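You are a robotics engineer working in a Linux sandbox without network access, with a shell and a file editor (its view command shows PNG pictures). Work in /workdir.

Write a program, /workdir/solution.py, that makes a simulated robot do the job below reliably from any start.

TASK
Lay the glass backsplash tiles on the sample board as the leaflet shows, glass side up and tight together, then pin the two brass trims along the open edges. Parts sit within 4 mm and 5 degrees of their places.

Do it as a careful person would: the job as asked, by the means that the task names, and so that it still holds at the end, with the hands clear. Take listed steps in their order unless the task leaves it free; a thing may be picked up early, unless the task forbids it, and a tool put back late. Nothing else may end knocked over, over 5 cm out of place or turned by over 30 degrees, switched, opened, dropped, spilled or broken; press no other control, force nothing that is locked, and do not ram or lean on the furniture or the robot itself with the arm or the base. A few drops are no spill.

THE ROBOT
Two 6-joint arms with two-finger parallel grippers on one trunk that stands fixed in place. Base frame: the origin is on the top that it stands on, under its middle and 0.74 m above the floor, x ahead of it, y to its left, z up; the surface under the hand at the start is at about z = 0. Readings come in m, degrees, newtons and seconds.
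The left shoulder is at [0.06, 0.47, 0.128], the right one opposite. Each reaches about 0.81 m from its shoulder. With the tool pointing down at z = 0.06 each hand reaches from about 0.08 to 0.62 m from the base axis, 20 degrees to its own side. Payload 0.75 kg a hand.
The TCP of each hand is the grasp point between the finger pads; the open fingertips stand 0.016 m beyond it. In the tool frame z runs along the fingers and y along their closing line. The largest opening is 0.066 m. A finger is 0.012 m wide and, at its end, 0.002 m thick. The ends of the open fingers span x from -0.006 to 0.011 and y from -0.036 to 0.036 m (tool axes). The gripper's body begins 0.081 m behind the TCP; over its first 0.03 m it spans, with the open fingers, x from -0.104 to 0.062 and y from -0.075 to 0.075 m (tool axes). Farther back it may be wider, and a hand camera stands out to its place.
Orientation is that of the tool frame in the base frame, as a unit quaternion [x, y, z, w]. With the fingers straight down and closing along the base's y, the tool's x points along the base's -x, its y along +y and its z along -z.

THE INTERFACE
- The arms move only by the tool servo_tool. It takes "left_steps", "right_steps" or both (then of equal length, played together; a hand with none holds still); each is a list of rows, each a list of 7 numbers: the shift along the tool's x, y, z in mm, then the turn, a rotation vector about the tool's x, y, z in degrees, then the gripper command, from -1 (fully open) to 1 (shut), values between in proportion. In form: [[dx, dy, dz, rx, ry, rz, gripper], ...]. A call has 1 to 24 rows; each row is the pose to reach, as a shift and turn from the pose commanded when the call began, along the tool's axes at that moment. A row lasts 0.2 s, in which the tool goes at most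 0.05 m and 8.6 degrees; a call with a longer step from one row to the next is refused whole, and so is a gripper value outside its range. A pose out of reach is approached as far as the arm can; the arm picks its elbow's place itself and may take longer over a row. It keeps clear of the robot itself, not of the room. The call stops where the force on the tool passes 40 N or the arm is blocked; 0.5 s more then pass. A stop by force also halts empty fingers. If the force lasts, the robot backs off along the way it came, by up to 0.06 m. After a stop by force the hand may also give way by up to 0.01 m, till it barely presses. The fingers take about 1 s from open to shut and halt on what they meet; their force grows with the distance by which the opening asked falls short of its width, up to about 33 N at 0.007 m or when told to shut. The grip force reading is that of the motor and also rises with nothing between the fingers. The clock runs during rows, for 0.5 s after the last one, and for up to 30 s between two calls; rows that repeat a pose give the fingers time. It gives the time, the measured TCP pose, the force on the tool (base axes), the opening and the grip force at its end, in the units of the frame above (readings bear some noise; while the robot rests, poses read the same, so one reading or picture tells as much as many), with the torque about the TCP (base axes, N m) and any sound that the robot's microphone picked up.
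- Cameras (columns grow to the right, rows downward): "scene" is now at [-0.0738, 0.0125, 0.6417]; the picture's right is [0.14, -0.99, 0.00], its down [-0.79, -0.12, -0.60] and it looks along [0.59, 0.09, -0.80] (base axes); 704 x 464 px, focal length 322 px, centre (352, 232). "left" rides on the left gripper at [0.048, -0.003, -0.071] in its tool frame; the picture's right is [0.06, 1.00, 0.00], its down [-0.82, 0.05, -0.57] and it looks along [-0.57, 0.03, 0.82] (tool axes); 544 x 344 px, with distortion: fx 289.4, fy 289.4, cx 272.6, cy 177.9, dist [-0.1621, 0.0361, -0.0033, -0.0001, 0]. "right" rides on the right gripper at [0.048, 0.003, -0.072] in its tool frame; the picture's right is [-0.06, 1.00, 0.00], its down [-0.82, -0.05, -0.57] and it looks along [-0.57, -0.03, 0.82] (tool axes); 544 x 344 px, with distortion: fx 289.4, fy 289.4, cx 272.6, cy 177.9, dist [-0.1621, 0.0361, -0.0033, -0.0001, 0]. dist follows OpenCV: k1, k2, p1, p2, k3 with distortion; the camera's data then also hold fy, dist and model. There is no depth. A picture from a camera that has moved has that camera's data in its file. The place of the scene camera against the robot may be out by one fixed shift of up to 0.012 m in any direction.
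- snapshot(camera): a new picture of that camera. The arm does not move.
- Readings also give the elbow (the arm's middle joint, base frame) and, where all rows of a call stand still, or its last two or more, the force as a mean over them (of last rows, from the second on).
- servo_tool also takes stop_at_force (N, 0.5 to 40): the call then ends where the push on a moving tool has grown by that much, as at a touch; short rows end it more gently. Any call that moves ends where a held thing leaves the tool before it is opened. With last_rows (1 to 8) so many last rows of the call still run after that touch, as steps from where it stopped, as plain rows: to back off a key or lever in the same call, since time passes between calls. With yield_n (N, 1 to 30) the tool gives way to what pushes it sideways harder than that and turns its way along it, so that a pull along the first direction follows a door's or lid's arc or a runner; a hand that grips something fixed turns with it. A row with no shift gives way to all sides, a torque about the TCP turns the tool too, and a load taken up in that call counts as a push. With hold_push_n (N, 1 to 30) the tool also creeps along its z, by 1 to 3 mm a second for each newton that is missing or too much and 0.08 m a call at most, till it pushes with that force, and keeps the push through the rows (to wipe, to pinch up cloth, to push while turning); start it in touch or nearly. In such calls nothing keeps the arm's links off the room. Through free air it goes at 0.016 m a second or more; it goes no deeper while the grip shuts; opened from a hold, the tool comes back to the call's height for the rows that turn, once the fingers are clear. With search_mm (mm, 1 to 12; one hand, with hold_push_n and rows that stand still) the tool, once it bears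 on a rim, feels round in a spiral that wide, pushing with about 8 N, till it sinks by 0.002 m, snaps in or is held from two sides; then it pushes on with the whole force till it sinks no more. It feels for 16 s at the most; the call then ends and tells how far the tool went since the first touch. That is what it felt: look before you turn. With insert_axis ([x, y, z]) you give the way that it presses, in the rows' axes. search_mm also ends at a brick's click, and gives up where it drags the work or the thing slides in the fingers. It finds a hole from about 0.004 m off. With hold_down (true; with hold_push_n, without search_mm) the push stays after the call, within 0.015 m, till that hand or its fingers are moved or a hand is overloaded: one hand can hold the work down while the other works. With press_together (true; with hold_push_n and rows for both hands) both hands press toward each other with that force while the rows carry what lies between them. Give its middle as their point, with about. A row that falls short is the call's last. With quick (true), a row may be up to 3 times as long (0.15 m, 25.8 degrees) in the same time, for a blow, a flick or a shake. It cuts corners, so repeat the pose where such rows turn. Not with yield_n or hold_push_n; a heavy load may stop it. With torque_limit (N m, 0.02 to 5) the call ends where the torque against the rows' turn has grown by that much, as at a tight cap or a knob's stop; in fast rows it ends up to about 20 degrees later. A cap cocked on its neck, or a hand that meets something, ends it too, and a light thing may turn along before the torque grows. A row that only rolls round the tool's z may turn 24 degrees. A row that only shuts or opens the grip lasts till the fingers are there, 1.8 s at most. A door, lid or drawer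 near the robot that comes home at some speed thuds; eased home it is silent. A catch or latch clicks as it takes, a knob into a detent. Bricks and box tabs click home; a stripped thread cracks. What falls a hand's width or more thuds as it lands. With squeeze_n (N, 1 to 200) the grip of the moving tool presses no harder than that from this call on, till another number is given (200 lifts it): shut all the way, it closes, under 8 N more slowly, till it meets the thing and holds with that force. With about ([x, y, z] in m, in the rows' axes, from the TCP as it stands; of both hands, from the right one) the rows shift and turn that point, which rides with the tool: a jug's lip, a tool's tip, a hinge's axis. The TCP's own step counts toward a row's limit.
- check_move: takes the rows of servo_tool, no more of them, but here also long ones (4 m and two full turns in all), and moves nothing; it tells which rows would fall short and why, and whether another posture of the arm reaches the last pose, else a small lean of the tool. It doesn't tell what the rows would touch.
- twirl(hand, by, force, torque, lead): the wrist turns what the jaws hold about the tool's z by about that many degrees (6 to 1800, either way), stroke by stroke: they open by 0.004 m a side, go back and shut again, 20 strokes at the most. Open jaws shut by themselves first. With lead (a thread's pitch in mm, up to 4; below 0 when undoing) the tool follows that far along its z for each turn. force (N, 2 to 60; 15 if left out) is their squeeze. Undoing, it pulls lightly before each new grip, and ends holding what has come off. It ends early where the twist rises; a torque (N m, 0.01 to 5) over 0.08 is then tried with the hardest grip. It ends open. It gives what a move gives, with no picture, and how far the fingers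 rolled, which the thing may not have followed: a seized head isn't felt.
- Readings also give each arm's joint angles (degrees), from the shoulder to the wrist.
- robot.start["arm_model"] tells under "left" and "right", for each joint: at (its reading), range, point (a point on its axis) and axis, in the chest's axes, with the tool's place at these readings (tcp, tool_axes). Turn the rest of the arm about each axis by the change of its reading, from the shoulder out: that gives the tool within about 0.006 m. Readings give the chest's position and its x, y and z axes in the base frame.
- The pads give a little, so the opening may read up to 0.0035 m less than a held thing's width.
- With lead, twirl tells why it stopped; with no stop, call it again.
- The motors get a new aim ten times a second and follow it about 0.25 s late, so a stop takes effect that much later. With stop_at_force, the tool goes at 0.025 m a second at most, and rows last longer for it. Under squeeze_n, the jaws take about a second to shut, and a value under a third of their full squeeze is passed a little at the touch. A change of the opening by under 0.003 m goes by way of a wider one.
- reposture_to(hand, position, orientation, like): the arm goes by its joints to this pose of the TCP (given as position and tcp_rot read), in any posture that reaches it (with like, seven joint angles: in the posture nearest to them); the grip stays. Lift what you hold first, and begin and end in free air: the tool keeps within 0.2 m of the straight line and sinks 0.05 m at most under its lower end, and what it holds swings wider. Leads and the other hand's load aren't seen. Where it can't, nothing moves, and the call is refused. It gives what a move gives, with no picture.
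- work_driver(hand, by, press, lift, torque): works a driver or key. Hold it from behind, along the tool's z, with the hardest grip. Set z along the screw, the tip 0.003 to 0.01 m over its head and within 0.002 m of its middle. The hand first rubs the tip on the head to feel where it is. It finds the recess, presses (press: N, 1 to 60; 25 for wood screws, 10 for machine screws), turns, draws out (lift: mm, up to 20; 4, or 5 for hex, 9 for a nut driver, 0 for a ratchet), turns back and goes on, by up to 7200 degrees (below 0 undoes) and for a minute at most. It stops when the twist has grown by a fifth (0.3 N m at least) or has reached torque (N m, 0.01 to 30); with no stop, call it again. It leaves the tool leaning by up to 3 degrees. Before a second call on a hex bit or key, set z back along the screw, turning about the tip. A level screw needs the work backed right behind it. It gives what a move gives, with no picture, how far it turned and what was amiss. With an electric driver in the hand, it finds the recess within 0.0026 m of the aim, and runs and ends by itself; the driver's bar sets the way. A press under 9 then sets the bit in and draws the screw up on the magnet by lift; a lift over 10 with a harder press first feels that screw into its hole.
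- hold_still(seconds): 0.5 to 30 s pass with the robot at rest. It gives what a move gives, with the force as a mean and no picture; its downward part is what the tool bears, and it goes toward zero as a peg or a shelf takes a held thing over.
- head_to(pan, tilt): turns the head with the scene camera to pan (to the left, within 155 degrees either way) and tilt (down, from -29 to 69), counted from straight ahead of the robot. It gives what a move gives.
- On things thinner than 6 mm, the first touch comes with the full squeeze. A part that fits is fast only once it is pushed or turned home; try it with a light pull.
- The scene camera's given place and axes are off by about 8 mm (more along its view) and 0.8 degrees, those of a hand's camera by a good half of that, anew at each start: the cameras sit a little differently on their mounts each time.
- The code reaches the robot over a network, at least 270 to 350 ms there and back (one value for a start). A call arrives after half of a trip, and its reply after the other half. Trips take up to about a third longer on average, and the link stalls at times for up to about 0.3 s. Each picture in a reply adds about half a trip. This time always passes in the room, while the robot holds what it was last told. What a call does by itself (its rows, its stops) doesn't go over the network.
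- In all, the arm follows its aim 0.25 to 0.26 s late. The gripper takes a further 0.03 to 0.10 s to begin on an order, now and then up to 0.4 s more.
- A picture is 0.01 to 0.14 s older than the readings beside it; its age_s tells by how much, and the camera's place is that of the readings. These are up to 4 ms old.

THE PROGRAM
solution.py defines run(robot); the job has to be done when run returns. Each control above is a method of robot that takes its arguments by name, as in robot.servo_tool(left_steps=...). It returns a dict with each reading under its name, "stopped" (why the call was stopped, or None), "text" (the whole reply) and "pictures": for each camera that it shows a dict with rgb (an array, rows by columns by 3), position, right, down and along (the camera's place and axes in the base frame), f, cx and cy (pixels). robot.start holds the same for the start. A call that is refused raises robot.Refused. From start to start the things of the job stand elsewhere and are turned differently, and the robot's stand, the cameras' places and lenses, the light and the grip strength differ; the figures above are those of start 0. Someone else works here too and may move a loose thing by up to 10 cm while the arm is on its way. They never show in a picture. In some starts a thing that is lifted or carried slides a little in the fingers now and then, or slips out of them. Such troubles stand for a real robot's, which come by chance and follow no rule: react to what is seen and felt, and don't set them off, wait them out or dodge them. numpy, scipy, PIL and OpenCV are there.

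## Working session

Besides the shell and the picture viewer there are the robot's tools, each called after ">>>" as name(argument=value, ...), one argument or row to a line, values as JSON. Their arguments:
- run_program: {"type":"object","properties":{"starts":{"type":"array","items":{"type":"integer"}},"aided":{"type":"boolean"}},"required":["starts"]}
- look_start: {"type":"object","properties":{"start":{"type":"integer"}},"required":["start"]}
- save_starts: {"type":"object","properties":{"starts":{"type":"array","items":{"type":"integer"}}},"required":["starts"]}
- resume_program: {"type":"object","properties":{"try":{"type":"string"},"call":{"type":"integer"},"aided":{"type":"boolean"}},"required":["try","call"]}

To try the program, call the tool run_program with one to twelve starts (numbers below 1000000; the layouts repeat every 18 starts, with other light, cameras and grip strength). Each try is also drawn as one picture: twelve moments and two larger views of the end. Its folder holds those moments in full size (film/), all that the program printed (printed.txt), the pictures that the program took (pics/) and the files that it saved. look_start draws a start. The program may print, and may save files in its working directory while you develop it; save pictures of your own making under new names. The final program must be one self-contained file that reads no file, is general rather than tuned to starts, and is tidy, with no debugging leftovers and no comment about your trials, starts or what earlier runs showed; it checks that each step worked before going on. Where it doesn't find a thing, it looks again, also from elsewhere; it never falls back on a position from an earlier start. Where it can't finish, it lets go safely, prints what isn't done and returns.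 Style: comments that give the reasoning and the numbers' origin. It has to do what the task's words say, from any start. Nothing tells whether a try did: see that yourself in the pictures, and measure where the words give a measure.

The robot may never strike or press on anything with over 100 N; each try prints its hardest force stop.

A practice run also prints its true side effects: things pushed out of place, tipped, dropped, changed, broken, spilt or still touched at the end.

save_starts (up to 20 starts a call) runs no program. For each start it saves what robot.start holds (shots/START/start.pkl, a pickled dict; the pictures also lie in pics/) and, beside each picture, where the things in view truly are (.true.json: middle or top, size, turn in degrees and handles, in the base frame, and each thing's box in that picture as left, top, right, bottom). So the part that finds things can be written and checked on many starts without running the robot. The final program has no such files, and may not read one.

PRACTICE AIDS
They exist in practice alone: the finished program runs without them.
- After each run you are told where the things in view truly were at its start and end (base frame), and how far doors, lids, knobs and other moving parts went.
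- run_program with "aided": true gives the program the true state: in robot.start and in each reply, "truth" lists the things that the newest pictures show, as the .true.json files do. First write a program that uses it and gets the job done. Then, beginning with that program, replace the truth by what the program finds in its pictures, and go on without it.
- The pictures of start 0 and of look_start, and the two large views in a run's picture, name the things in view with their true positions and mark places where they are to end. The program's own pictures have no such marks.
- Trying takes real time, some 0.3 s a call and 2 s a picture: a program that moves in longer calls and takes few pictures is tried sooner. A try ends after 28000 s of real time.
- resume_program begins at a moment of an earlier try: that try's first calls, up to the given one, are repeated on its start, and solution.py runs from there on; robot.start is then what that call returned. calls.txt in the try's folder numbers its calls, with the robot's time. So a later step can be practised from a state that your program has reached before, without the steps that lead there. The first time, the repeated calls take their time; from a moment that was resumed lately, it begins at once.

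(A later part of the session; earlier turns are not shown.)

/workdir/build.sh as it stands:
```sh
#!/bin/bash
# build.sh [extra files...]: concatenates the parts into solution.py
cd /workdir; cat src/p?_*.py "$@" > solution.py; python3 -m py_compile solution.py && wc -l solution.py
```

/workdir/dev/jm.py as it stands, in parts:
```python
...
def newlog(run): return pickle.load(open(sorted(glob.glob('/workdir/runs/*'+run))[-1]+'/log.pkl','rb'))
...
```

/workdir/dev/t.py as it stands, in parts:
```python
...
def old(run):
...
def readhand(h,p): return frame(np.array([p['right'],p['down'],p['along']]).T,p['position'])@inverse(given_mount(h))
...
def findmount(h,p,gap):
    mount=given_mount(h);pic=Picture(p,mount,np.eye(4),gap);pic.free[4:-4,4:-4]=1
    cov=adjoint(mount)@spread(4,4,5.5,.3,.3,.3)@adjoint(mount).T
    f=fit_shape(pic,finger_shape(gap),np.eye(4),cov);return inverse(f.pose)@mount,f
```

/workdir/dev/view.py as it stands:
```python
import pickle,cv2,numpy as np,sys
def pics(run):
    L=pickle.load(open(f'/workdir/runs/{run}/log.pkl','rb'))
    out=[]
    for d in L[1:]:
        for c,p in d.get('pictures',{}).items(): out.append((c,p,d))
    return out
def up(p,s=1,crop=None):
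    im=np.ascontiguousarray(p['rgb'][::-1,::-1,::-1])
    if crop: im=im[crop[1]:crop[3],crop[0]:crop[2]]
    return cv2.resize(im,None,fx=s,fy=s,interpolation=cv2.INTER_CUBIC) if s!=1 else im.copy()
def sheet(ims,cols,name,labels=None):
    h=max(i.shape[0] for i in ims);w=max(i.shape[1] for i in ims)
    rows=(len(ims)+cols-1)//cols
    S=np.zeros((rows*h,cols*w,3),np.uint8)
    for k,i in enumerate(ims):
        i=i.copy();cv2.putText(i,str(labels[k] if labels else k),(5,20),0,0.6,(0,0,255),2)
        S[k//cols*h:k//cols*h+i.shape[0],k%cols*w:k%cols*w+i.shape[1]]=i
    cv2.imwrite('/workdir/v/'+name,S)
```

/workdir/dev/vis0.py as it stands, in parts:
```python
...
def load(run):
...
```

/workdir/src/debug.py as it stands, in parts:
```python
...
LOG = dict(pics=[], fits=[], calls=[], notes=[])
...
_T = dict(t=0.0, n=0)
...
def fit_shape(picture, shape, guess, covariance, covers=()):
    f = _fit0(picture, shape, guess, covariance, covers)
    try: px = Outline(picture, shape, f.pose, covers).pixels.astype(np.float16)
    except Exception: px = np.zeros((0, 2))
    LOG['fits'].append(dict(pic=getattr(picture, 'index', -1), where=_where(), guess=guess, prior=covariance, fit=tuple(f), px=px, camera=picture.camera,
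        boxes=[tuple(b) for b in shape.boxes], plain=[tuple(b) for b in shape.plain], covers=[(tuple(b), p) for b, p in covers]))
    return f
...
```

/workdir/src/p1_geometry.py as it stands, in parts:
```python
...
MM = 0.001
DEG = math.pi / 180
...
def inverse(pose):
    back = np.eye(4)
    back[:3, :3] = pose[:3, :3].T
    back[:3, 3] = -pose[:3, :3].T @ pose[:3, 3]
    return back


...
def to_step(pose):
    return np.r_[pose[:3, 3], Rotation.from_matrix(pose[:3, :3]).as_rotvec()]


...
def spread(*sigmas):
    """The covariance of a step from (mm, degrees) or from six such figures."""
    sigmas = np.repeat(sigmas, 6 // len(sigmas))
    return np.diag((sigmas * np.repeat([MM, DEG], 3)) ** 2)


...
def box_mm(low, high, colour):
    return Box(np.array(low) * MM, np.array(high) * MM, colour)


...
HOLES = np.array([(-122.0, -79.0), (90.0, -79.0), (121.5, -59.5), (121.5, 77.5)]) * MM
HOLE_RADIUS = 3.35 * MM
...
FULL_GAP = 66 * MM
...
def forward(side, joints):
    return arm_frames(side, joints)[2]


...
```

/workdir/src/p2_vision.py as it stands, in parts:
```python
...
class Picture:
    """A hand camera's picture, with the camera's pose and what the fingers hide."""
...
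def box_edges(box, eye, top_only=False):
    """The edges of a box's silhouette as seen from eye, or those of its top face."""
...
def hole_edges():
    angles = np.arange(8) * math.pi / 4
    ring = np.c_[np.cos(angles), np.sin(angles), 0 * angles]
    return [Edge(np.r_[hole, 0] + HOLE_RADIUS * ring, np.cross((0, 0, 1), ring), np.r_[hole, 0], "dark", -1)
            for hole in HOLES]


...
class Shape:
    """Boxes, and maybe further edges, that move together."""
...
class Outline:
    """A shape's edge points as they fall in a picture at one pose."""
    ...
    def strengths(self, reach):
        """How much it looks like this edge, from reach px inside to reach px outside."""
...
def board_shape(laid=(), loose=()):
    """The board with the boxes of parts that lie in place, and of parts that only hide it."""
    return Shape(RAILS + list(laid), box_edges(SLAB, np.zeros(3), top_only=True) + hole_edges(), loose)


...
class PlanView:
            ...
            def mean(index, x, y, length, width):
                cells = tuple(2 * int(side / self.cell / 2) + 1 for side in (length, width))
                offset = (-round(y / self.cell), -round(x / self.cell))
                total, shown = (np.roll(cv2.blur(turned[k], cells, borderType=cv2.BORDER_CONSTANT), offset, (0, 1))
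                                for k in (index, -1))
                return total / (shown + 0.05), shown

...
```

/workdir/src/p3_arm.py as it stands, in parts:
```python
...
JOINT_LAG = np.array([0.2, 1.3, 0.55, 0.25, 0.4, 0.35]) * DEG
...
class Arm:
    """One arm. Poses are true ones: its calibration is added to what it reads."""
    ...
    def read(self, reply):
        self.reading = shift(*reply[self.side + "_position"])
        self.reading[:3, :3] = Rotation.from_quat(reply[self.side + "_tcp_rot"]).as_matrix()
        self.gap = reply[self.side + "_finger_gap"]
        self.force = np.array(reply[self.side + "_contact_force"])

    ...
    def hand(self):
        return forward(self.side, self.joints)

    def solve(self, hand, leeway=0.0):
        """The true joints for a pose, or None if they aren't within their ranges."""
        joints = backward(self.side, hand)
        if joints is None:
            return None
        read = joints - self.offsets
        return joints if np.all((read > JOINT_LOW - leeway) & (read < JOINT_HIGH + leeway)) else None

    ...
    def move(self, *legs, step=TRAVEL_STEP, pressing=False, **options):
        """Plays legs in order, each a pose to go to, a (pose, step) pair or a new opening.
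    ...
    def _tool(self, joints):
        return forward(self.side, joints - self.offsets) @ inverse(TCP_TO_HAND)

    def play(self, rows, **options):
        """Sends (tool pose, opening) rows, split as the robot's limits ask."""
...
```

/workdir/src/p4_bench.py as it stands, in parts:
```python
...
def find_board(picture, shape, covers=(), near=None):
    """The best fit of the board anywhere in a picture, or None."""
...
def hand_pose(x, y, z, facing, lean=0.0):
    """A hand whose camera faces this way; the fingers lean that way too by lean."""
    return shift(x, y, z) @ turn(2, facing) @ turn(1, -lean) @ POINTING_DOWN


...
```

View /workdir/v/a.png

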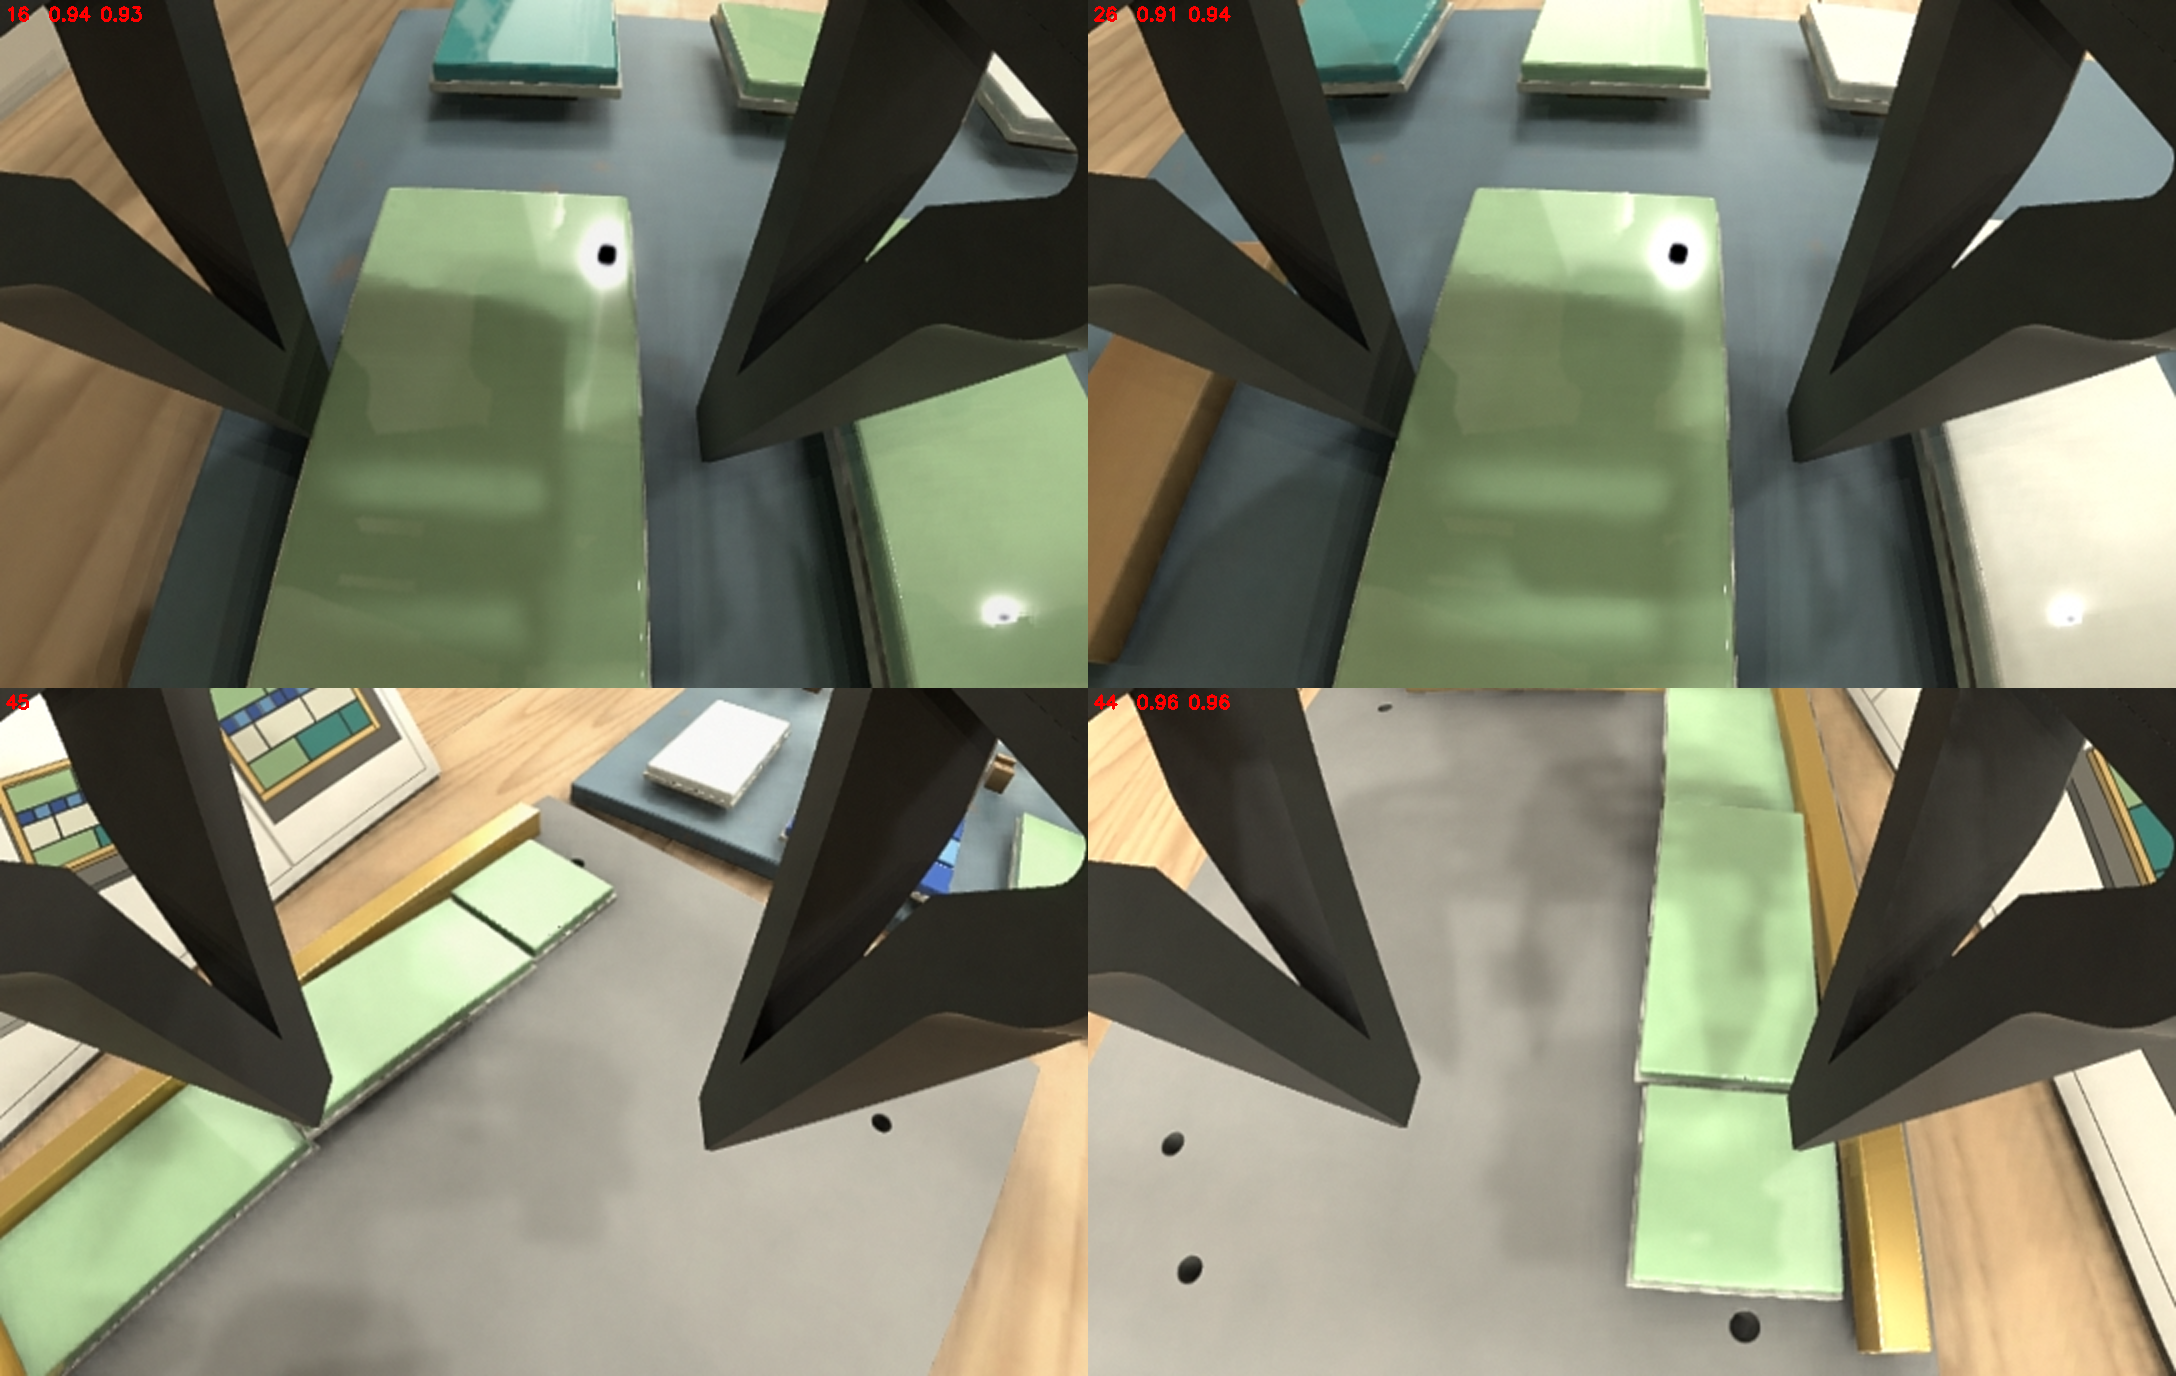

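```bash
cd /workdir && cat > dev/e5.py <<'EOF'
def run(robot):
    a=Arm(robot,'left');R=[];rng=np.random.default_rng(1)
    def go(qs,tag):
        a.play([(a._tool(q),FULL_GAP) for q in qs]);R.append((tag,np.array(qs),a.joints,_T['t']))
    def still(t,tag):
        a.read(robot.hold_still(seconds=t));R.append((tag,R[-1][1],a.joints,_T['t']))
    for r in (0.28,0.45,0.57):
        H=hand_pose(0.06+r*0.7,0.47-r*0.7,0.09,-30*DEG,0);a.move(H);a.move(H);q0=a.solve(H)
        go([q0-2*JOINT_LAG]*3,'pre')
        for k in list(np.arange(-1.5,2.1,.5))+list(np.arange(1.5,-2.1,-.5)): go([q0+k*JOINT_LAG]*3,'stair')
        still(1,'still');still(4,'still');still(10,'still')
        for i in range(8):
            g=q0+rng.uniform(-1,1,6)*DEG*0.7
            go([g+(-1)**(k//2)*JOINT_LAG*(1.4-0.1*(k//2)) for k in range(20)]+[g],'dither')
        for i in range(8):
            g=q0+rng.uniform(-1,1,6)*DEG*0.7
            go([g+(-1)**k*JOINT_LAG*(2.4-0.15*k) for k in range(14)]+[g],'fast')
        for i in range(10):
            g=q0+rng.uniform(-1,1,6)*DEG*0.7;s=np.sign(g-a.joints)
            go([g+s*JOINT_LAG*.7]*3+[g],'lead')
    LOG['R']=R
EOF
./build.sh dev/e5.py src/debug.py
```

```text
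942 solution.py
```

>>> run_program(
  starts=[4,29],
)

```text
start 4: the program ran to its end; ended at 419 s after 144 calls; force stops 0; side effects: none; picture: runs/008_start4/film.png
truly, at the start (base frame, m): sample board middle [0.302, 0.061, 0.017], turned -98.0 degrees; green tile middle [0.464, 0.527, 0.026], turned -81.0 degrees; green tile middle [0.385, 0.514, 0.026], turned -81.0 degrees; green half tile middle [0.404, 0.396, 0.026], turned -81.0 degrees; blue mosaic strip middle [0.275, -0.199, 0.026], turned -91.0 degrees; white half tile middle [0.325, 0.384, 0.026], turned -81.0 degrees; white tile middle [0.34, -0.198, 0.026], turned -91.0 degrees; white tile middle [0.306, 0.502, 0.026], turned -81.0 degrees; green tile middle [0.155, -0.194, 0.026], turned -91.0 degrees; teal tile middle [0.227, 0.49, 0.026], turned -81.0 degrees; teal half tile middle [0.483, 0.408, 0.026], turned -81.0 degrees; short brass trim middle [0.238, -0.435, 0.012], turned -19.0 degrees; long brass trim middle [0.237, -0.351, 0.028], turned -1.0 degrees; trim board middle [0.239, -0.251, 0.015], turned -91.0 degrees; leaflet middle [0.574, 0.092, 0.133], turned -90.0 degrees; tile board middle [0.363, 0.465, 0.011], turned -81.0 degrees
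truly, at the end (base frame, m): sample board middle [0.302, 0.061, 0.017], turned -98.0 degrees; green tile middle [0.464, 0.527, 0.026], turned -81.0 degrees; green tile middle [0.385, 0.514, 0.026], turned -81.0 degrees; green half tile middle [0.404, 0.396, 0.026], turned -81.0 degrees; blue mosaic strip middle [0.275, -0.199, 0.026], turned -91.0 degrees; white half tile middle [0.325, 0.384, 0.026], turned -81.0 degrees; white tile middle [0.34, -0.198, 0.026], turned -91.0 degrees; white tile middle [0.306, 0.502, 0.026], turned -81.0 degrees; green tile middle [0.155, -0.194, 0.026], turned -91.0 degrees; teal tile middle [0.227, 0.49, 0.026], turned -81.0 degrees; teal half tile middle [0.483, 0.408, 0.026], turned -81.0 degrees; short brass trim middle [0.238, -0.435, 0.012], turned -19.0 degrees; long brass trim middle [0.237, -0.351, 0.028], turned -1.0 degrees; leaflet middle [0.574, 0.092, 0.133], turned -90.0 degrees; trim board middle [0.239, -0.251, 0.015], turned -91.0 degrees; tile board middle [0.363, 0.465, 0.011], turned -81.0 degrees
calls 144 pics 0 sim s 418.6 cpu 2

start 29: the program ran to its end; ended at 435 s after 144 calls; force stops 0; side effects: none; picture: runs/008_start29/film.png
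truly, at the start (base frame, m): sample board middle [0.322, 0.055, 0.017], turned -85.0 degrees; green tile middle [0.467, 0.498, 0.026], turned -79.0 degrees; green tile middle [0.389, 0.482, 0.026], turned -79.0 degrees; green half tile middle [0.412, 0.364, 0.026], turned -79.0 degrees; blue mosaic strip middle [0.354, -0.221, 0.026], turned -92.0 degrees; blue mosaic strip middle [0.409, -0.223, 0.026], turned -92.0 degrees; white half tile middle [0.333, 0.349, 0.026], turned -79.0 degrees; white tile middle [0.474, -0.223, 0.026], turned -92.0 degrees; white tile middle [0.31, 0.467, 0.026], turned -79.0 degrees; green tile middle [0.289, -0.216, 0.026], turned -92.0 degrees; short brass trim middle [0.371, -0.324, 0.028], turned -2.0 degrees; long brass trim middle [0.311, -0.433, 0.019], turned -30.0 degrees; trim board middle [0.372, -0.274, 0.015], turned -92.0 degrees; tile board middle [0.368, 0.432, 0.011], turned -79.0 degrees; leaflet middle [0.666, 0.012, 0.133], turned -87.0 degrees
truly, at the end (base frame, m): sample board middle [0.322, 0.055, 0.017], turned -85.0 degrees; green tile middle [0.467, 0.498, 0.026], turned -79.0 degrees; green tile middle [0.389, 0.482, 0.026], turned -79.0 degrees; green half tile middle [0.412, 0.364, 0.026], turned -79.0 degrees; blue mosaic strip middle [0.354, -0.221, 0.026], turned -92.0 degrees; blue mosaic strip middle [0.409, -0.223, 0.026], turned -92.0 degrees; white half tile middle [0.333, 0.349, 0.026], turned -79.0 degrees; white tile middle [0.474, -0.223, 0.026], turned -92.0 degrees; white tile middle [0.31, 0.467, 0.026], turned -79.0 degrees; green tile middle [0.289, -0.216, 0.026], turned -92.0 degrees; short brass trim middle [0.371, -0.324, 0.028], turned -2.0 degrees; long brass trim middle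 [0.311, -0.433, 0.019], turned -30.0 degrees; leaflet middle [0.666, 0.012, 0.133], turned -87.0 degrees; trim board middle [0.372, -0.274, 0.015], turned -92.0 degrees; tile board middle [0.368, 0.432, 0.011], turned -79.0 degrees
calls 144 pics 0 sim s 434.5 cpu 3
```

```bash
cd /workdir && cat > dev/jm2.py <<'EOF'
exec(open('/workdir/dev/jm.py').read().split("if __name__")[0])
for run in ('008_start4','008_start29'):
    R=newlog(run)['R'];n=len(R)//3
    for p in range(3):
        S=R[p*n:(p+1)*n];q0=S[0][1][0]+2*JOINT_LAG
        print(run,p,np.round(q0/DEG))
        st=[s for s in S if s[0] in('pre','stair','still')]
        if p==1:
            for j in range(6): print('  J%d'%(j+1),' '.join('%5.2f'%((s[2]-s[1][-1])[j]/DEG) for s in st))
        up=np.mean([s[2]-s[1][-1] for s in st[7:9]],0)/DEG;dn=np.mean([s[2]-s[1][-1] for s in st[15:17]],0)/DEG
        print('  band',(dn-up)/2,'mid',(dn+up)/2,'creep',(st[-1][2]-st[-4][2])/DEG)
        for tag in('dither','fast','lead'):
            E=np.array([s[2]-s[1][-1] for s in S if s[0]==tag]);X=np.array([to_step(inverse(forward('left',s[1][-1]))@forward('left',s[2]))*U for s in S if s[0]==tag])
            print('  %6s'%tag,'mean',E.mean(0)/DEG,'sd',E.std(0)/DEG,'cart sd',X.std(0))
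EOF
python3 dev/jm2.py
```

```text
008_start4 0 [-45.  -9. 125.   0.  65. -15.]
  band [0.19 0.86 0.21 0.04 0.21 0.21] mid [-0.2  -0.06 -0.27  0.01  0.06  0.  ] creep [ 0.05 -0.39 -0.32 -0.05 -0.12 -0.04]
  dither mean [-0.25 -0.08 -0.22  0.02 -0.07 -0.14] sd [0.19 0.16 0.24 0.13 0.15 0.22] cart sd [1.22 0.76 1.15 0.13 0.15 0.03]
    fast mean [-0.02 -0.06 -0.35 -0.05  0.06  0.16] sd [0.12 0.13 0.23 0.07 0.22 0.17] cart sd [0.71 0.65 1.02 0.08 0.1  0.09]
    lead mean [-0.29 -0.02 -0.27  0.03 -0.01 -0.17] sd [0.14 0.11 0.2  0.15 0.24 0.21] cart sd [1.   0.53 0.98 0.16 0.17 0.18]
008_start4 1 [-45.  20.  85.   0.  74. -15.]
  J1  0.13  0.03 -0.02 -0.14 -0.16 -0.04 -0.13 -0.18 -0.07  0.06  0.14  0.17  0.10  0.19  0.05  0.07  0.11  0.07  0.02 -0.05
  J2  1.37  0.76  0.10 -0.59 -0.64 -0.56 -0.77 -0.61 -0.79 -0.09  0.53  1.11  1.57  1.50  1.56  1.38  1.42  1.29  1.23  0.94
  J3  0.18 -0.32 -0.62 -0.88 -1.12 -1.03 -0.89 -1.01 -0.77 -0.61 -0.33 -0.28 -0.32 -0.24 -0.33 -0.15 -0.46 -0.41 -0.55 -0.61
  J4  0.06 -0.13 -0.23 -0.05 -0.23 -0.32 -0.03 -0.16 -0.33 -0.22 -0.13 -0.04 -0.05 -0.07 -0.04  0.06  0.07  0.13  0.09  0.07
  J5  0.06  0.14  0.38  0.38  0.30  0.09  0.20  0.21  0.05  0.57  0.38  0.46  0.44  0.42  0.59  0.38  0.39  0.36  0.41  0.34
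  J6  0.09 -0.07 -0.21 -0.11 -0.20 -0.15 -0.07 -0.19 -0.15  0.17  0.23  0.34 -0.09  0.12  0.07  0.17  0.32  0.26  0.22  0.16
  band [0.11 1.05 0.29 0.16 0.13 0.21] mid [-0.02  0.35 -0.6  -0.09  0.26  0.04] creep [-0.16 -0.48 -0.14  0.   -0.05 -0.16]
  dither mean [ 0.03  0.31 -0.67 -0.11  0.26  0.08] sd [0.09 0.27 0.39 0.1  0.2  0.09] cart sd [1.27 0.41 1.2  0.1  0.17 0.09]
    fast mean [ 0.08  0.29 -0.54 -0.13  0.27  0.18] sd [0.1  0.27 0.31 0.06 0.21 0.16] cart sd [1.11 0.78 2.6  0.1  0.26 0.1 ]
    lead mean [-0.04  0.4  -0.67 -0.12  0.34  0.05] sd [0.11 0.29 0.27 0.13 0.19 0.12] cart sd [1.37 0.49 1.81 0.13 0.21 0.12]
008_start4 2 [-45.  51.  33.   0.  97. -15.]
  band [ 0.17  1.01  0.35  0.14 -0.14  0.18] mid [-0.06  1.16 -1.65 -0.06  1.07 -0.07] creep [-0.15 -0.55 -0.14 -0.    0.03 -0.05]
  dither mean [ 0.07  0.57 -0.39 -0.08  0.11  0.12] sd [0.12 0.8  1.   0.09 0.49 0.17] cart sd [0.93 1.23 4.14 0.14 0.45 0.08]
    fast mean [-0.02  0.76 -1.64 -0.13  0.78  0.02] sd [0.06 0.29 1.29 0.07 0.76 0.11] cart sd [1.19 0.69 6.02 0.16 0.5  0.1 ]
    lead mean [-0.03  0.84 -1.15 -0.05  0.55  0.02] sd [0.13 0.41 0.81 0.12 0.62 0.09] cart sd [0.52 1.17 5.19 0.15 0.34 0.08]
008_start29 0 [-45.  -9. 125.   0.  65. -15.]
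  band [0.08 0.82 0.39 0.14 0.07 0.02] mid [ 0.09  0.45 -0.16 -0.09  0.25  0.01] creep [-0.22 -0.31 -0.55  0.07  0.09 -0.26]
  dither mean [ 0.07  0.41 -0.15 -0.08  0.02 -0.23] sd [0.09 0.11 0.09 0.05 0.12 0.12] cart sd [0.42 0.46 0.45 0.06 0.16 0.14]
    fast mean [ 0.02  0.33 -0.09 -0.09  0.1  -0.04] sd [0.06 0.1  0.05 0.07 0.12 0.14] cart sd [0.25 0.35 0.3  0.05 0.16 0.07]
    lead mean [ 0.07  0.39 -0.17 -0.04  0.11 -0.14] sd [0.08 0.14 0.08 0.09 0.14 0.17] cart sd [0.71 0.37 0.58 0.11 0.21 0.12]
008_start29 1 [-45.  20.  85.   0.  74. -15.]
  J1  0.22  0.05 -0.03 -0.11 -0.14 -0.16 -0.07 -0.05 -0.12  0.08  0.16  0.19  0.14  0.14  0.08  0.18  0.17  0.15  0.12  0.03
  J2  1.43  0.75  0.10 -0.59 -0.70 -0.59 -0.45 -0.74 -0.71  0.04  0.61  1.30  1.49  1.57  1.62  1.49  1.67  1.51  1.51  1.22
  J3  0.47  0.15 -0.21 -0.36 -0.47 -0.64 -0.46 -0.32 -0.39 -0.13  0.27  0.07  0.17  0.31  0.23  0.19  0.01  0.02 -0.34 -0.51
  J4  0.18  0.12  0.02  0.05  0.02  0.14 -0.07  0.03  0.07  0.04 -0.04 -0.01 -0.06  0.02  0.10  0.05  0.08  0.10  0.06  0.04
  J5  0.16 -0.06  0.24 -0.08 -0.01  0.13  0.20  0.01 -0.18  0.22  0.00  0.33  0.28  0.11  0.19  0.19  0.33  0.22  0.43  0.47
  J6  0.29  0.03 -0.14 -0.22 -0.35 -0.51 -0.14 -0.24 -0.54  0.12  0.22  0.35 -0.05  0.04  0.18 -0.07  0.12  0.24  0.10  0.13
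  band [0.13 1.15 0.23 0.01 0.17 0.21] mid [ 0.04  0.43 -0.13  0.06  0.09 -0.18] creep [-0.14 -0.45 -0.52 -0.05  0.14  0.01]
  dither mean [ 0.04  0.46 -0.2  -0.01  0.08 -0.05] sd [0.06 0.06 0.09 0.07 0.13 0.09] cart sd [0.58 0.48 0.65 0.07 0.15 0.08]
    fast mean [ 0.06  0.52 -0.08  0.01  0.05  0.  ] sd [0.05 0.1  0.09 0.08 0.11 0.07] cart sd [0.4  0.67 0.58 0.07 0.09 0.06]
    lead mean [ 0.07  0.34 -0.13  0.    0.11 -0.01] sd [0.07 0.26 0.1  0.11 0.17 0.23] cart sd [0.55 0.39 1.93 0.1  0.27 0.18]
008_start29 2 [-45.  51.  33.   0.  97. -15.]
  band [0.11 1.31 0.15 0.1  0.07 0.24] mid [ 0.03  0.65 -0.4   0.13  0.25 -0.03] creep [-0.12 -0.52 -0.36  0.01 -0.04  0.02]
  dither mean [-0.05  0.46 -0.55  0.04  0.22 -0.08] sd [0.05 0.34 0.63 0.08 0.39 0.13] cart sd [0.61 0.63 2.95 0.1  0.29 0.1 ]
    fast mean [-0.02  0.36  0.14  0.09 -0.13 -0.01] sd [0.04 0.31 0.69 0.06 0.51 0.05] cart sd [0.39 0.27 3.46 0.08 0.22 0.06]
    lead mean [-0.01  0.41 -0.84  0.05  0.54 -0.04] sd [0.05 0.35 0.46 0.11 0.36 0.08] cart sd [0.41 0.6  2.83 0.13 0.25 0.07]
```

```bash
cd /workdir && cat > dev/jm3.py <<'EOF'
exec(open('/workdir/dev/jm.py').read().split("if __name__")[0])
np.set_printoptions(precision=2,suppress=True,linewidth=200,formatter={'float':lambda x:'%5.2f'%x})
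L=newlog('008_start4');R=L['R'];n=len(R)//3
calls=[c for c in L['calls']]
S=R[n:2*n];cs=calls[-2*(n+2)+2:][:n] if 0 else None
last=None
for s in S[19:]:
    c=[c for c in calls if c['reply']['time_s']==s[3]][0]
    qa=np.array(c['reply']['left_joint angles'])[[0,1,3,4,5,6]]*[-1,1,1,-1,1,-1]
    print('%6s'%s[0],'step',(s[1][-1]-(last if last is not None else s[1][-1]))/DEG,'err',(s[2]-s[1][-1])/DEG,'by angles',qa-s[1][-1]/DEG);last=s[1][-1]
print(c['reply']['text'])
EOF
python3 dev/jm3.py
```

```text
 still step [ 0.00  0.00  0.00  0.00  0.00  0.00] err [-0.05  0.94 -0.61  0.07  0.34  0.16] by angles [-0.04  1.02 -0.67  0.10  0.35  0.26]
dither step [-0.04  2.45  0.72  0.98  0.65  1.36] err [ 0.08  0.39 -0.70 -0.17  0.23  0.11] by angles [ 0.10  0.47 -0.79 -0.18  0.30  0.19]
dither step [ 0.61  0.42  0.41 -0.75  0.01 -0.05] err [ 0.02  0.35 -0.85 -0.10  0.27  0.17] by angles [-0.02  0.45 -0.90 -0.03  0.40  0.14]
dither step [-0.59  0.41  0.33  0.07  0.34 -0.78] err [ 0.14  0.22 -0.71 -0.30  0.30  0.04] by angles [ 0.08  0.33 -0.83 -0.20  0.35  0.02]
dither step [ 0.25 -0.68 -1.04  0.19  0.46 -0.13] err [ 0.11  0.34 -0.99 -0.14  0.45  0.19] by angles [ 0.12  0.41 -1.09 -0.09  0.49  0.26]
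dither step [ 0.51 -0.09  0.27  0.58 -1.34  0.03] err [ 0.11  0.42 -0.97  0.04  0.46  0.11] by angles [ 0.11  0.50 -1.06 -0.07  0.43  0.23]
dither step [ 0.35 -0.25  0.90 -0.42  1.10  0.46] err [ 0.05  0.85 -1.09 -0.08  0.48  0.10] by angles [ 0.16  0.95 -1.26 -0.25  0.52  0.38]
dither step [-0.89  0.70 -1.15 -0.22 -0.61 -0.21] err [-0.09  0.13 -0.04 -0.12  0.01 -0.07] by angles [-0.05  0.15 -0.10 -0.13  0.03 -0.01]
dither step [-0.33 -0.75  0.75 -0.08  0.59  0.18] err [-0.14 -0.19 -0.02  0.01 -0.11 -0.02] by angles [-0.12 -0.09 -0.15 -0.04  0.04  0.01]
  fast step [ 1.03  0.71  0.06 -0.14 -0.01 -0.50] err [ 0.24  0.05 -0.78 -0.22  0.51  0.30] by angles [ 0.25  0.19 -1.01 -0.20  0.65  0.31]
  fast step [-1.10  0.32 -0.09  0.68 -0.35  0.50] err [-0.09  0.42 -0.87 -0.01  0.45 -0.10] by angles [-0.15  0.47 -1.02  0.02  0.51 -0.10]
  fast step [-0.06 -1.09  0.19 -0.28 -0.52  0.48] err [ 0.11  0.23 -0.47 -0.13  0.50  0.27] by angles [ 0.11  0.36 -0.61 -0.10  0.53  0.23]
  fast step [ 0.17  0.45 -0.74  0.21  0.16 -1.15] err [ 0.10  0.41  0.04 -0.12  0.05  0.20] by angles [ 0.04  0.50 -0.17 -0.10  0.16  0.27]
  fast step [-0.15 -0.47  0.07 -0.25  0.24  1.15] err [ 0.11 -0.26 -0.55 -0.19  0.37  0.44] by angles [ 0.09 -0.13 -0.64 -0.15  0.42  0.32]
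  fast step [ 1.27  0.87  0.67  0.43  0.68 -1.31] err [-0.03  0.67 -0.77 -0.19  0.19  0.05] by angles [ 0.02  0.70 -0.71 -0.18  0.14  0.23]
  fast step [-1.17 -0.61 -0.81 -0.34 -0.95  0.34] err [ 0.13  0.44 -0.76 -0.12  0.24  0.08] by angles [ 0.09  0.51 -0.90 -0.14  0.29  0.19]
  fast step [ 0.24 -0.37  0.91  0.07  0.48 -0.32] err [ 0.11  0.38 -0.14 -0.11 -0.11  0.23] by angles [ 0.15  0.48 -0.31 -0.11  0.00  0.31]
  lead step [ 0.20  0.82 -0.82 -0.37 -0.82  0.07] err [ 0.10  0.21 -0.41 -0.32  0.29  0.04] by angles [ 0.06  0.26 -0.49 -0.24  0.32  0.04]
  lead step [-0.30 -0.38  0.43  0.70  0.42 -0.08] err [ 0.00  0.47 -0.48 -0.15  0.25 -0.03] by angles [-0.04  0.54 -0.62 -0.14  0.31  0.03]
  lead step [ 0.85 -0.49 -0.52  0.11  0.61  0.44] err [-0.18  0.87 -0.66 -0.04  0.29  0.01] by angles [-0.20  0.93 -0.80  0.05  0.40 -0.01]
  lead step [-0.97  0.45  0.34 -0.12 -0.47 -0.36] err [-0.13  0.37 -0.52  0.06 -0.09 -0.09] by angles [-0.13  0.48 -0.74  0.18  0.06 -0.06]
  lead step [ 1.11  0.33 -0.31 -1.07  0.07  0.01] err [-0.02  0.06 -0.33 -0.24  0.39  0.18] by angles [-0.04  0.15 -0.43 -0.26  0.40  0.23]
  lead step [-0.41 -0.01 -0.12  0.97  0.45  1.15] err [-0.20  0.01 -0.41 -0.11  0.40  0.06] by angles [-0.23  0.15 -0.51 -0.13  0.45  0.08]
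  lead step [ 0.05  0.11  0.18 -1.10 -1.01  0.07] err [-0.11  0.21 -0.83  0.07  0.58  0.02] by angles [-0.08  0.25 -0.90  0.07  0.56  0.11]
  lead step [-0.03  0.36  0.26  1.02 -0.00 -1.12] err [ 0.04  0.28 -0.94 -0.08  0.62 -0.04] by angles [ 0.05  0.39 -0.96 -0.06  0.66 -0.07]
  lead step [-0.52 -0.56  0.29 -0.36  0.50  0.57] err [ 0.17  0.82 -1.22 -0.31  0.18  0.32] by angles [ 0.17  0.85 -1.35 -0.30  0.26  0.35]
  lead step [ 0.97 -0.13  0.39 -0.62 -0.05 -0.02] err [-0.09  0.68 -0.87 -0.10  0.46 -0.00] by angles [-0.10  0.88 -1.14 -0.08  0.61  0.07]
time_s: 276.1
left_position: [0.3806, 0.1538, 0.1031]
left_tcp_rot: [0.253, 0.967, -0.003, -0.007]
left_contact_force: [-1.8, 1.9, -2.6]
left_wrist_torque: [-0.12, -0.15, 0.0]
left_finger_gap: 0.0661
left_finger_force: 0.1
left_joint angles: [44.3, 21.3, 0.0, 84.8, 0.7, 74.5, 14.7]
left_elbow: [0.1788, 0.3562, 0.3852]
right_position: [0.3447, -0.081, 0.2175]
right_tcp_rot: [0.0, 1.0, -0.004, -0.004]
right_contact_force: [0.4, -0.7, 0.7]
right_wrist_torque: [-0.01, 0.01, 0.02]
right_finger_gap: 0.066
right_finger_force: 0.0
right_joint angles: [53.8, 26.7, 0.0, 54.1, 0.1, 99.8, 53.8]
right_elbow: [0.1731, -0.32, 0.3683]
left joints allow a turn about the tool's z of: [190.0, -160.0]
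chest position: [-0.0001, 0.0002, 0.1281]
chest axes: [[1.0, 0.0, 0.0], [0.0, 1.0, 0.0], [0.0, 0.0, 1.0]]
```

```bash
cd /workdir && cat > dev/e5.py <<'EOF'
def run(robot):
    a=Arm(robot,'left');R=[];rng=np.random.default_rng(1)
    def go(qs,tag):
        a.play([(a._tool(q),FULL_GAP) for q in qs]);R.append((tag,np.array(qs),a.joints,_T['t']))
    def still(t,tag):
        a.read(robot.hold_still(seconds=t));R.append((tag,R[-1][1],a.joints,_T['t']))
    for r in (0.45,):
        H=hand_pose(0.06+r*0.7,0.47-r*0.7,0.09,-30*DEG,0);a.move(H);a.move(H);g=a.solve(H)
        for i in range(8): go([g+(-1)**(k//2)*JOINT_LAG*(1.4-0.1*(k//2)) for k in range(20)]+[g],'same')
        for i in range(3): go([g]*3,'zero')
        for i in range(8): go([g+(-1)**(k//2)*JOINT_LAG*(1.4-0.1*(k//2)) for k in range(18)]+[g]*6,'hold')
        for i in range(8): go([g+2*JOINT_LAG]*3+[g]*3,'plus')
        for i in range(8): go([g-2*JOINT_LAG]*3+[g]*3,'minus')
        for i in range(8): go([g+np.array([0,0,2,0,0,0])*DEG]*3+[g]*3,'j3+')
        for i in range(8): go([g-np.array([0,0,2,0,0,0])*DEG]*3+[g]*3,'j3-')
        for i in range(12): go([g+np.array([1,0,1,0,0,0])*DEG*0.05*i]*3,'creep')
    LOG['R']=R
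    np.set_printoptions(precision=2,suppress=True,linewidth=200,formatter={'float':lambda x:'%5.2f'%x})
    for tag in dict.fromkeys(s[0] for s in R):
        E=np.array([s[2]-s[1][-1] for s in R if s[0]==tag])/DEG;print('%6s'%tag,'J1',E[:,0],'J2',E[:,1],'J3',E[:,2])
EOF
./build.sh dev/e5.py src/debug.py
```

```text
941 solution.py
```

>>> run_program(
  starts=[4],
  aided=true,
)

```text
start 4: the program ran to its end; ended at 174 s after 65 calls; force stops 0; side effects: none; picture: runs/009_start4/film.png
truly, at the start (base frame, m): sample board middle [0.302, 0.061, 0.017], turned -98.0 degrees; green tile middle [0.464, 0.527, 0.026], turned -81.0 degrees; green tile middle [0.385, 0.514, 0.026], turned -81.0 degrees; green half tile middle [0.404, 0.396, 0.026], turned -81.0 degrees; blue mosaic strip middle [0.275, -0.199, 0.026], turned -91.0 degrees; white half tile middle [0.325, 0.384, 0.026], turned -81.0 degrees; white tile middle [0.34, -0.198, 0.026], turned -91.0 degrees; white tile middle [0.306, 0.502, 0.026], turned -81.0 degrees; green tile middle [0.155, -0.194, 0.026], turned -91.0 degrees; teal tile middle [0.227, 0.49, 0.026], turned -81.0 degrees; teal half tile middle [0.483, 0.408, 0.026], turned -81.0 degrees; short brass trim middle [0.238, -0.435, 0.012], turned -19.0 degrees; long brass trim middle [0.237, -0.351, 0.028], turned -1.0 degrees; trim board middle [0.239, -0.251, 0.015], turned -91.0 degrees; leaflet middle [0.574, 0.092, 0.133], turned -90.0 degrees; tile board middle [0.363, 0.465, 0.011], turned -81.0 degrees
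truly, at the end (base frame, m): sample board middle [0.302, 0.061, 0.017], turned -98.0 degrees; green tile middle [0.464, 0.527, 0.026], turned -81.0 degrees; green tile middle [0.385, 0.514, 0.026], turned -81.0 degrees; green half tile middle [0.404, 0.396, 0.026], turned -81.0 degrees; blue mosaic strip middle [0.275, -0.199, 0.026], turned -91.0 degrees; white half tile middle [0.325, 0.384, 0.026], turned -81.0 degrees; white tile middle [0.34, -0.198, 0.026], turned -91.0 degrees; white tile middle [0.306, 0.502, 0.026], turned -81.0 degrees; green tile middle [0.155, -0.194, 0.026], turned -91.0 degrees; teal tile middle [0.227, 0.49, 0.026], turned -81.0 degrees; teal half tile middle [0.483, 0.408, 0.026], turned -81.0 degrees; short brass trim middle [0.238, -0.435, 0.012], turned -19.0 degrees; long brass trim middle [0.237, -0.351, 0.028], turned -1.0 degrees; leaflet middle [0.574, 0.092, 0.133], turned -90.0 degrees; trim board middle [0.239, -0.251, 0.015], turned -91.0 degrees; tile board middle [0.363, 0.465, 0.011], turned -81.0 degrees
  same J1 [-0.01 -0.20 -0.28 -0.33 -0.13 -0.08 -0.13 -0.12] J2 [-0.19  0.05  0.14  0.07  0.06 -0.09 -0.28 -0.43] J3 [ 0.22 -0.14  0.10 -0.05  0.28 -0.24  0.11  0.26]
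  zero J1 [-0.09 -0.08 -0.07] J2 [-0.44 -0.45 -0.46] J3 [ 0.29  0.32  0.35]
  hold J1 [-0.15 -0.22 -0.13 -0.22 -0.18 -0.03 -0.16 -0.31] J2 [ 0.03 -0.26  0.19 -0.46 -0.16  0.09 -0.08  0.27] J3 [ 0.37  0.08 -0.12  0.32 -0.01 -0.27  0.28  0.34]
  plus J1 [-0.19 -0.02  0.05 -0.06  0.25 -0.03  0.14  0.20] J2 [ 0.58  1.00  0.95  1.21  0.57  1.03  0.94  0.96] J3 [ 1.34  0.60  0.86  0.96  0.90  0.68  0.88  1.23]
 minus J1 [-0.20 -0.06 -0.08 -0.02 -0.14 -0.16 -0.14 -0.34] J2 [-1.34 -1.19 -0.63 -1.09 -1.21 -1.08 -0.86 -1.17] J3 [ 0.18 -0.16 -0.47 -0.71 -0.39 -0.71 -1.03 -0.49]
   j3+ J1 [-0.38 -0.34 -0.28 -0.29 -0.25 -0.27 -0.23 -0.27] J2 [-0.90 -0.85 -0.86 -0.80 -0.79 -0.76 -0.75 -0.75] J3 [-0.17  0.63  0.59  0.60  0.22  0.32  0.54  0.62]
   j3- J1 [-0.22 -0.25 -0.25 -0.26 -0.19 -0.20 -0.14 -0.16] J2 [-0.67 -0.74 -0.68 -0.68 -0.63 -0.65 -0.69 -0.62] J3 [-0.17  0.09 -0.03 -0.15 -0.56 -0.02 -0.23 -0.28]
 creep J1 [-0.17 -0.21 -0.19 -0.26 -0.26 -0.28 -0.32 -0.32 -0.35 -0.37 -0.35 -0.38] J2 [-0.61 -0.60 -0.61 -0.66 -0.56 -0.64 -0.56 -0.54 -0.54 -0.46 -0.47 -0.52] J3 [-0.28 -0.27  0.03  0.11 -0.00  0.21  0.02 -0.07 -0.13 -0.29 -0.31 -0.23]
calls 65 pics 0 sim s 173.6 cpu 2
```

```bash
cd /workdir
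cat >> dev/t.py <<'EOF'
def newlog(run): return pickle.load(open(sorted(glob.glob('/workdir/runs/*'+run))[-1]+'/log.pkl','rb'))
def getpic(L,i):
    p=L['pics'][i];d=dict(p['data']);d['rgb']=cv2.imdecode(d['rgb'],1);pic=Picture(d,p['mount'],p['hand'],p['gap']);pic.index=i;return pic
def bundle(items,build,p0,names,iters=4,prior=3.0):
    "items: [pic,pose,covers]; build(params mm)->Shape with a fixed edge layout"
    p=np.array(p0,float)
    for it in range(iters):
        A=np.eye(len(p))/prior**2;b=-(p-p0)/prior**2;rs=[]
        for item in items:
            pic,pose,covers=item;sh=build(p);f=fit_shape(pic,sh,pose,spread(2,1),covers);item[1]=f.pose
            if f.support<.7: continue
            o=Outline(pic,sh,f.pose,covers);st,off=o.strengths(4);best=(st*np.exp(-.5*(off/1.5)**2)).argmax(1);i=np.arange(len(best));st,miss=st[i,best],off[i,best]
            w=st/(1+(miss/.7)**2)**2/.35**2*np.minimum(1,4/np.bincount(o.which)[o.which]);J=[]
            for k in range(len(p)):
                q=p.copy();q[k]+=.002;o2=Outline(pic,build(q),f.pose,covers)
                J.append(np.sum((o2.pixels-o.pixels)*o.outward,1)/.002 if len(o2.pixels)==len(o.pixels) else 0*miss)
            J=np.array(J).T;J[np.abs(J)>20]=0;J=np.c_[J,np.ones(len(J))][:,:len(p)];S=o.slopes;N=np.linalg.inv(S.T@(S*w[:,None])+np.linalg.inv(spread(5,2)));K=J.T@(S*w[:,None])
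            A+=J.T@(J*w[:,None])-K@N@K.T;b+=J.T@(w*miss)-K@N@(S.T@(w*miss));rs.append(f.support)
        p+=np.linalg.solve(A,b);print(it,len(rs),'support %.3f'%np.mean(rs))
    print(' '.join('%s=%.2f(%.2f)'%x for x in zip(names,p,np.sqrt(np.diag(np.linalg.inv(A))))));return p
EOF
cat > dev/bg.py <<'EOF'
exec(open('/workdir/dev/t.py').read())
items=[]
L=newlog('007_start4')
for i in list(range(2,15)):
    F=[f for f in L['fits'] if f['pic']==i];f=max(F,key=lambda f:f['fit'][2])
    if f['fit'][2]>.7: items.append([getpic(L,i),f['fit'][0],()])
for run in('004_start3','004_start13','003_start0'):
    mounts={}
    for d in old(run)[::2]:
        h=d['h']
        if h not in mounts: mounts[h]=findmount(h,d['p'],.066)[0]
        pic=Picture(d['p'],mounts[h],readhand(h,d['p']),d['r'][h+'_finger_gap'])
        if abs(pic.hand[1,3]-.05)>.2: continue
        f=find_board(pic,board_shape())
        if f and f.support>.8: items.append([pic,f.pose,()])
print(len(items))
names='lo li lb to ti tr h  ax ay bx by cx cy dx dy r sl sr sb st'.split()
def build(p):
    global HOLES,HOLE_RADIUS
    lo,li,lb,to,ti,tr,h=p[:7];HOLES=p[7:15].reshape(4,2)*MM;HOLE_RADIUS=p[15]*MM;e=p[16]
    return Shape([box_mm((lo,lb,0),(li,to,h),'brass'),box_mm((lo,ti,0),(tr,to,h),'brass')],box_edges(box_mm((-155+e,-122.5+e,-20),(155-e,122.5-e,0),'grey'),np.zeros(3),True)+hole_edges())
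bundle(items,build,[-147.01,-135,-72.5,114.5,102.5,127.1,14.1,*HOLES.ravel()*1e3,3.35,0],names[:16]+['inset'],5)
EOF
export OMP_NUM_THREADS=1; time python3 dev/bg.py
```

```text
43
0 43 support 0.897
1 43 support 0.923
2 43 support 0.926
3 43 support 0.929
4 43 support 0.929
lo=-146.63(0.25) li=-135.39(0.23) lb=-72.26(0.16) to=114.02(0.20) ti=102.72(0.18) tr=126.91(0.20) h=13.76(0.07) ax=-121.76(0.21) ay=-78.96(0.17) bx=90.07(0.15) by=-78.94(0.16) cx=121.58(0.19) cy=-59.95(0.14) dx=121.62(0.19) dy=76.97(0.15) r=3.13(0.02) inset=0.14(0.22)
real	1m0.001s
user	0m58.730s
sys	0m1.071s
```

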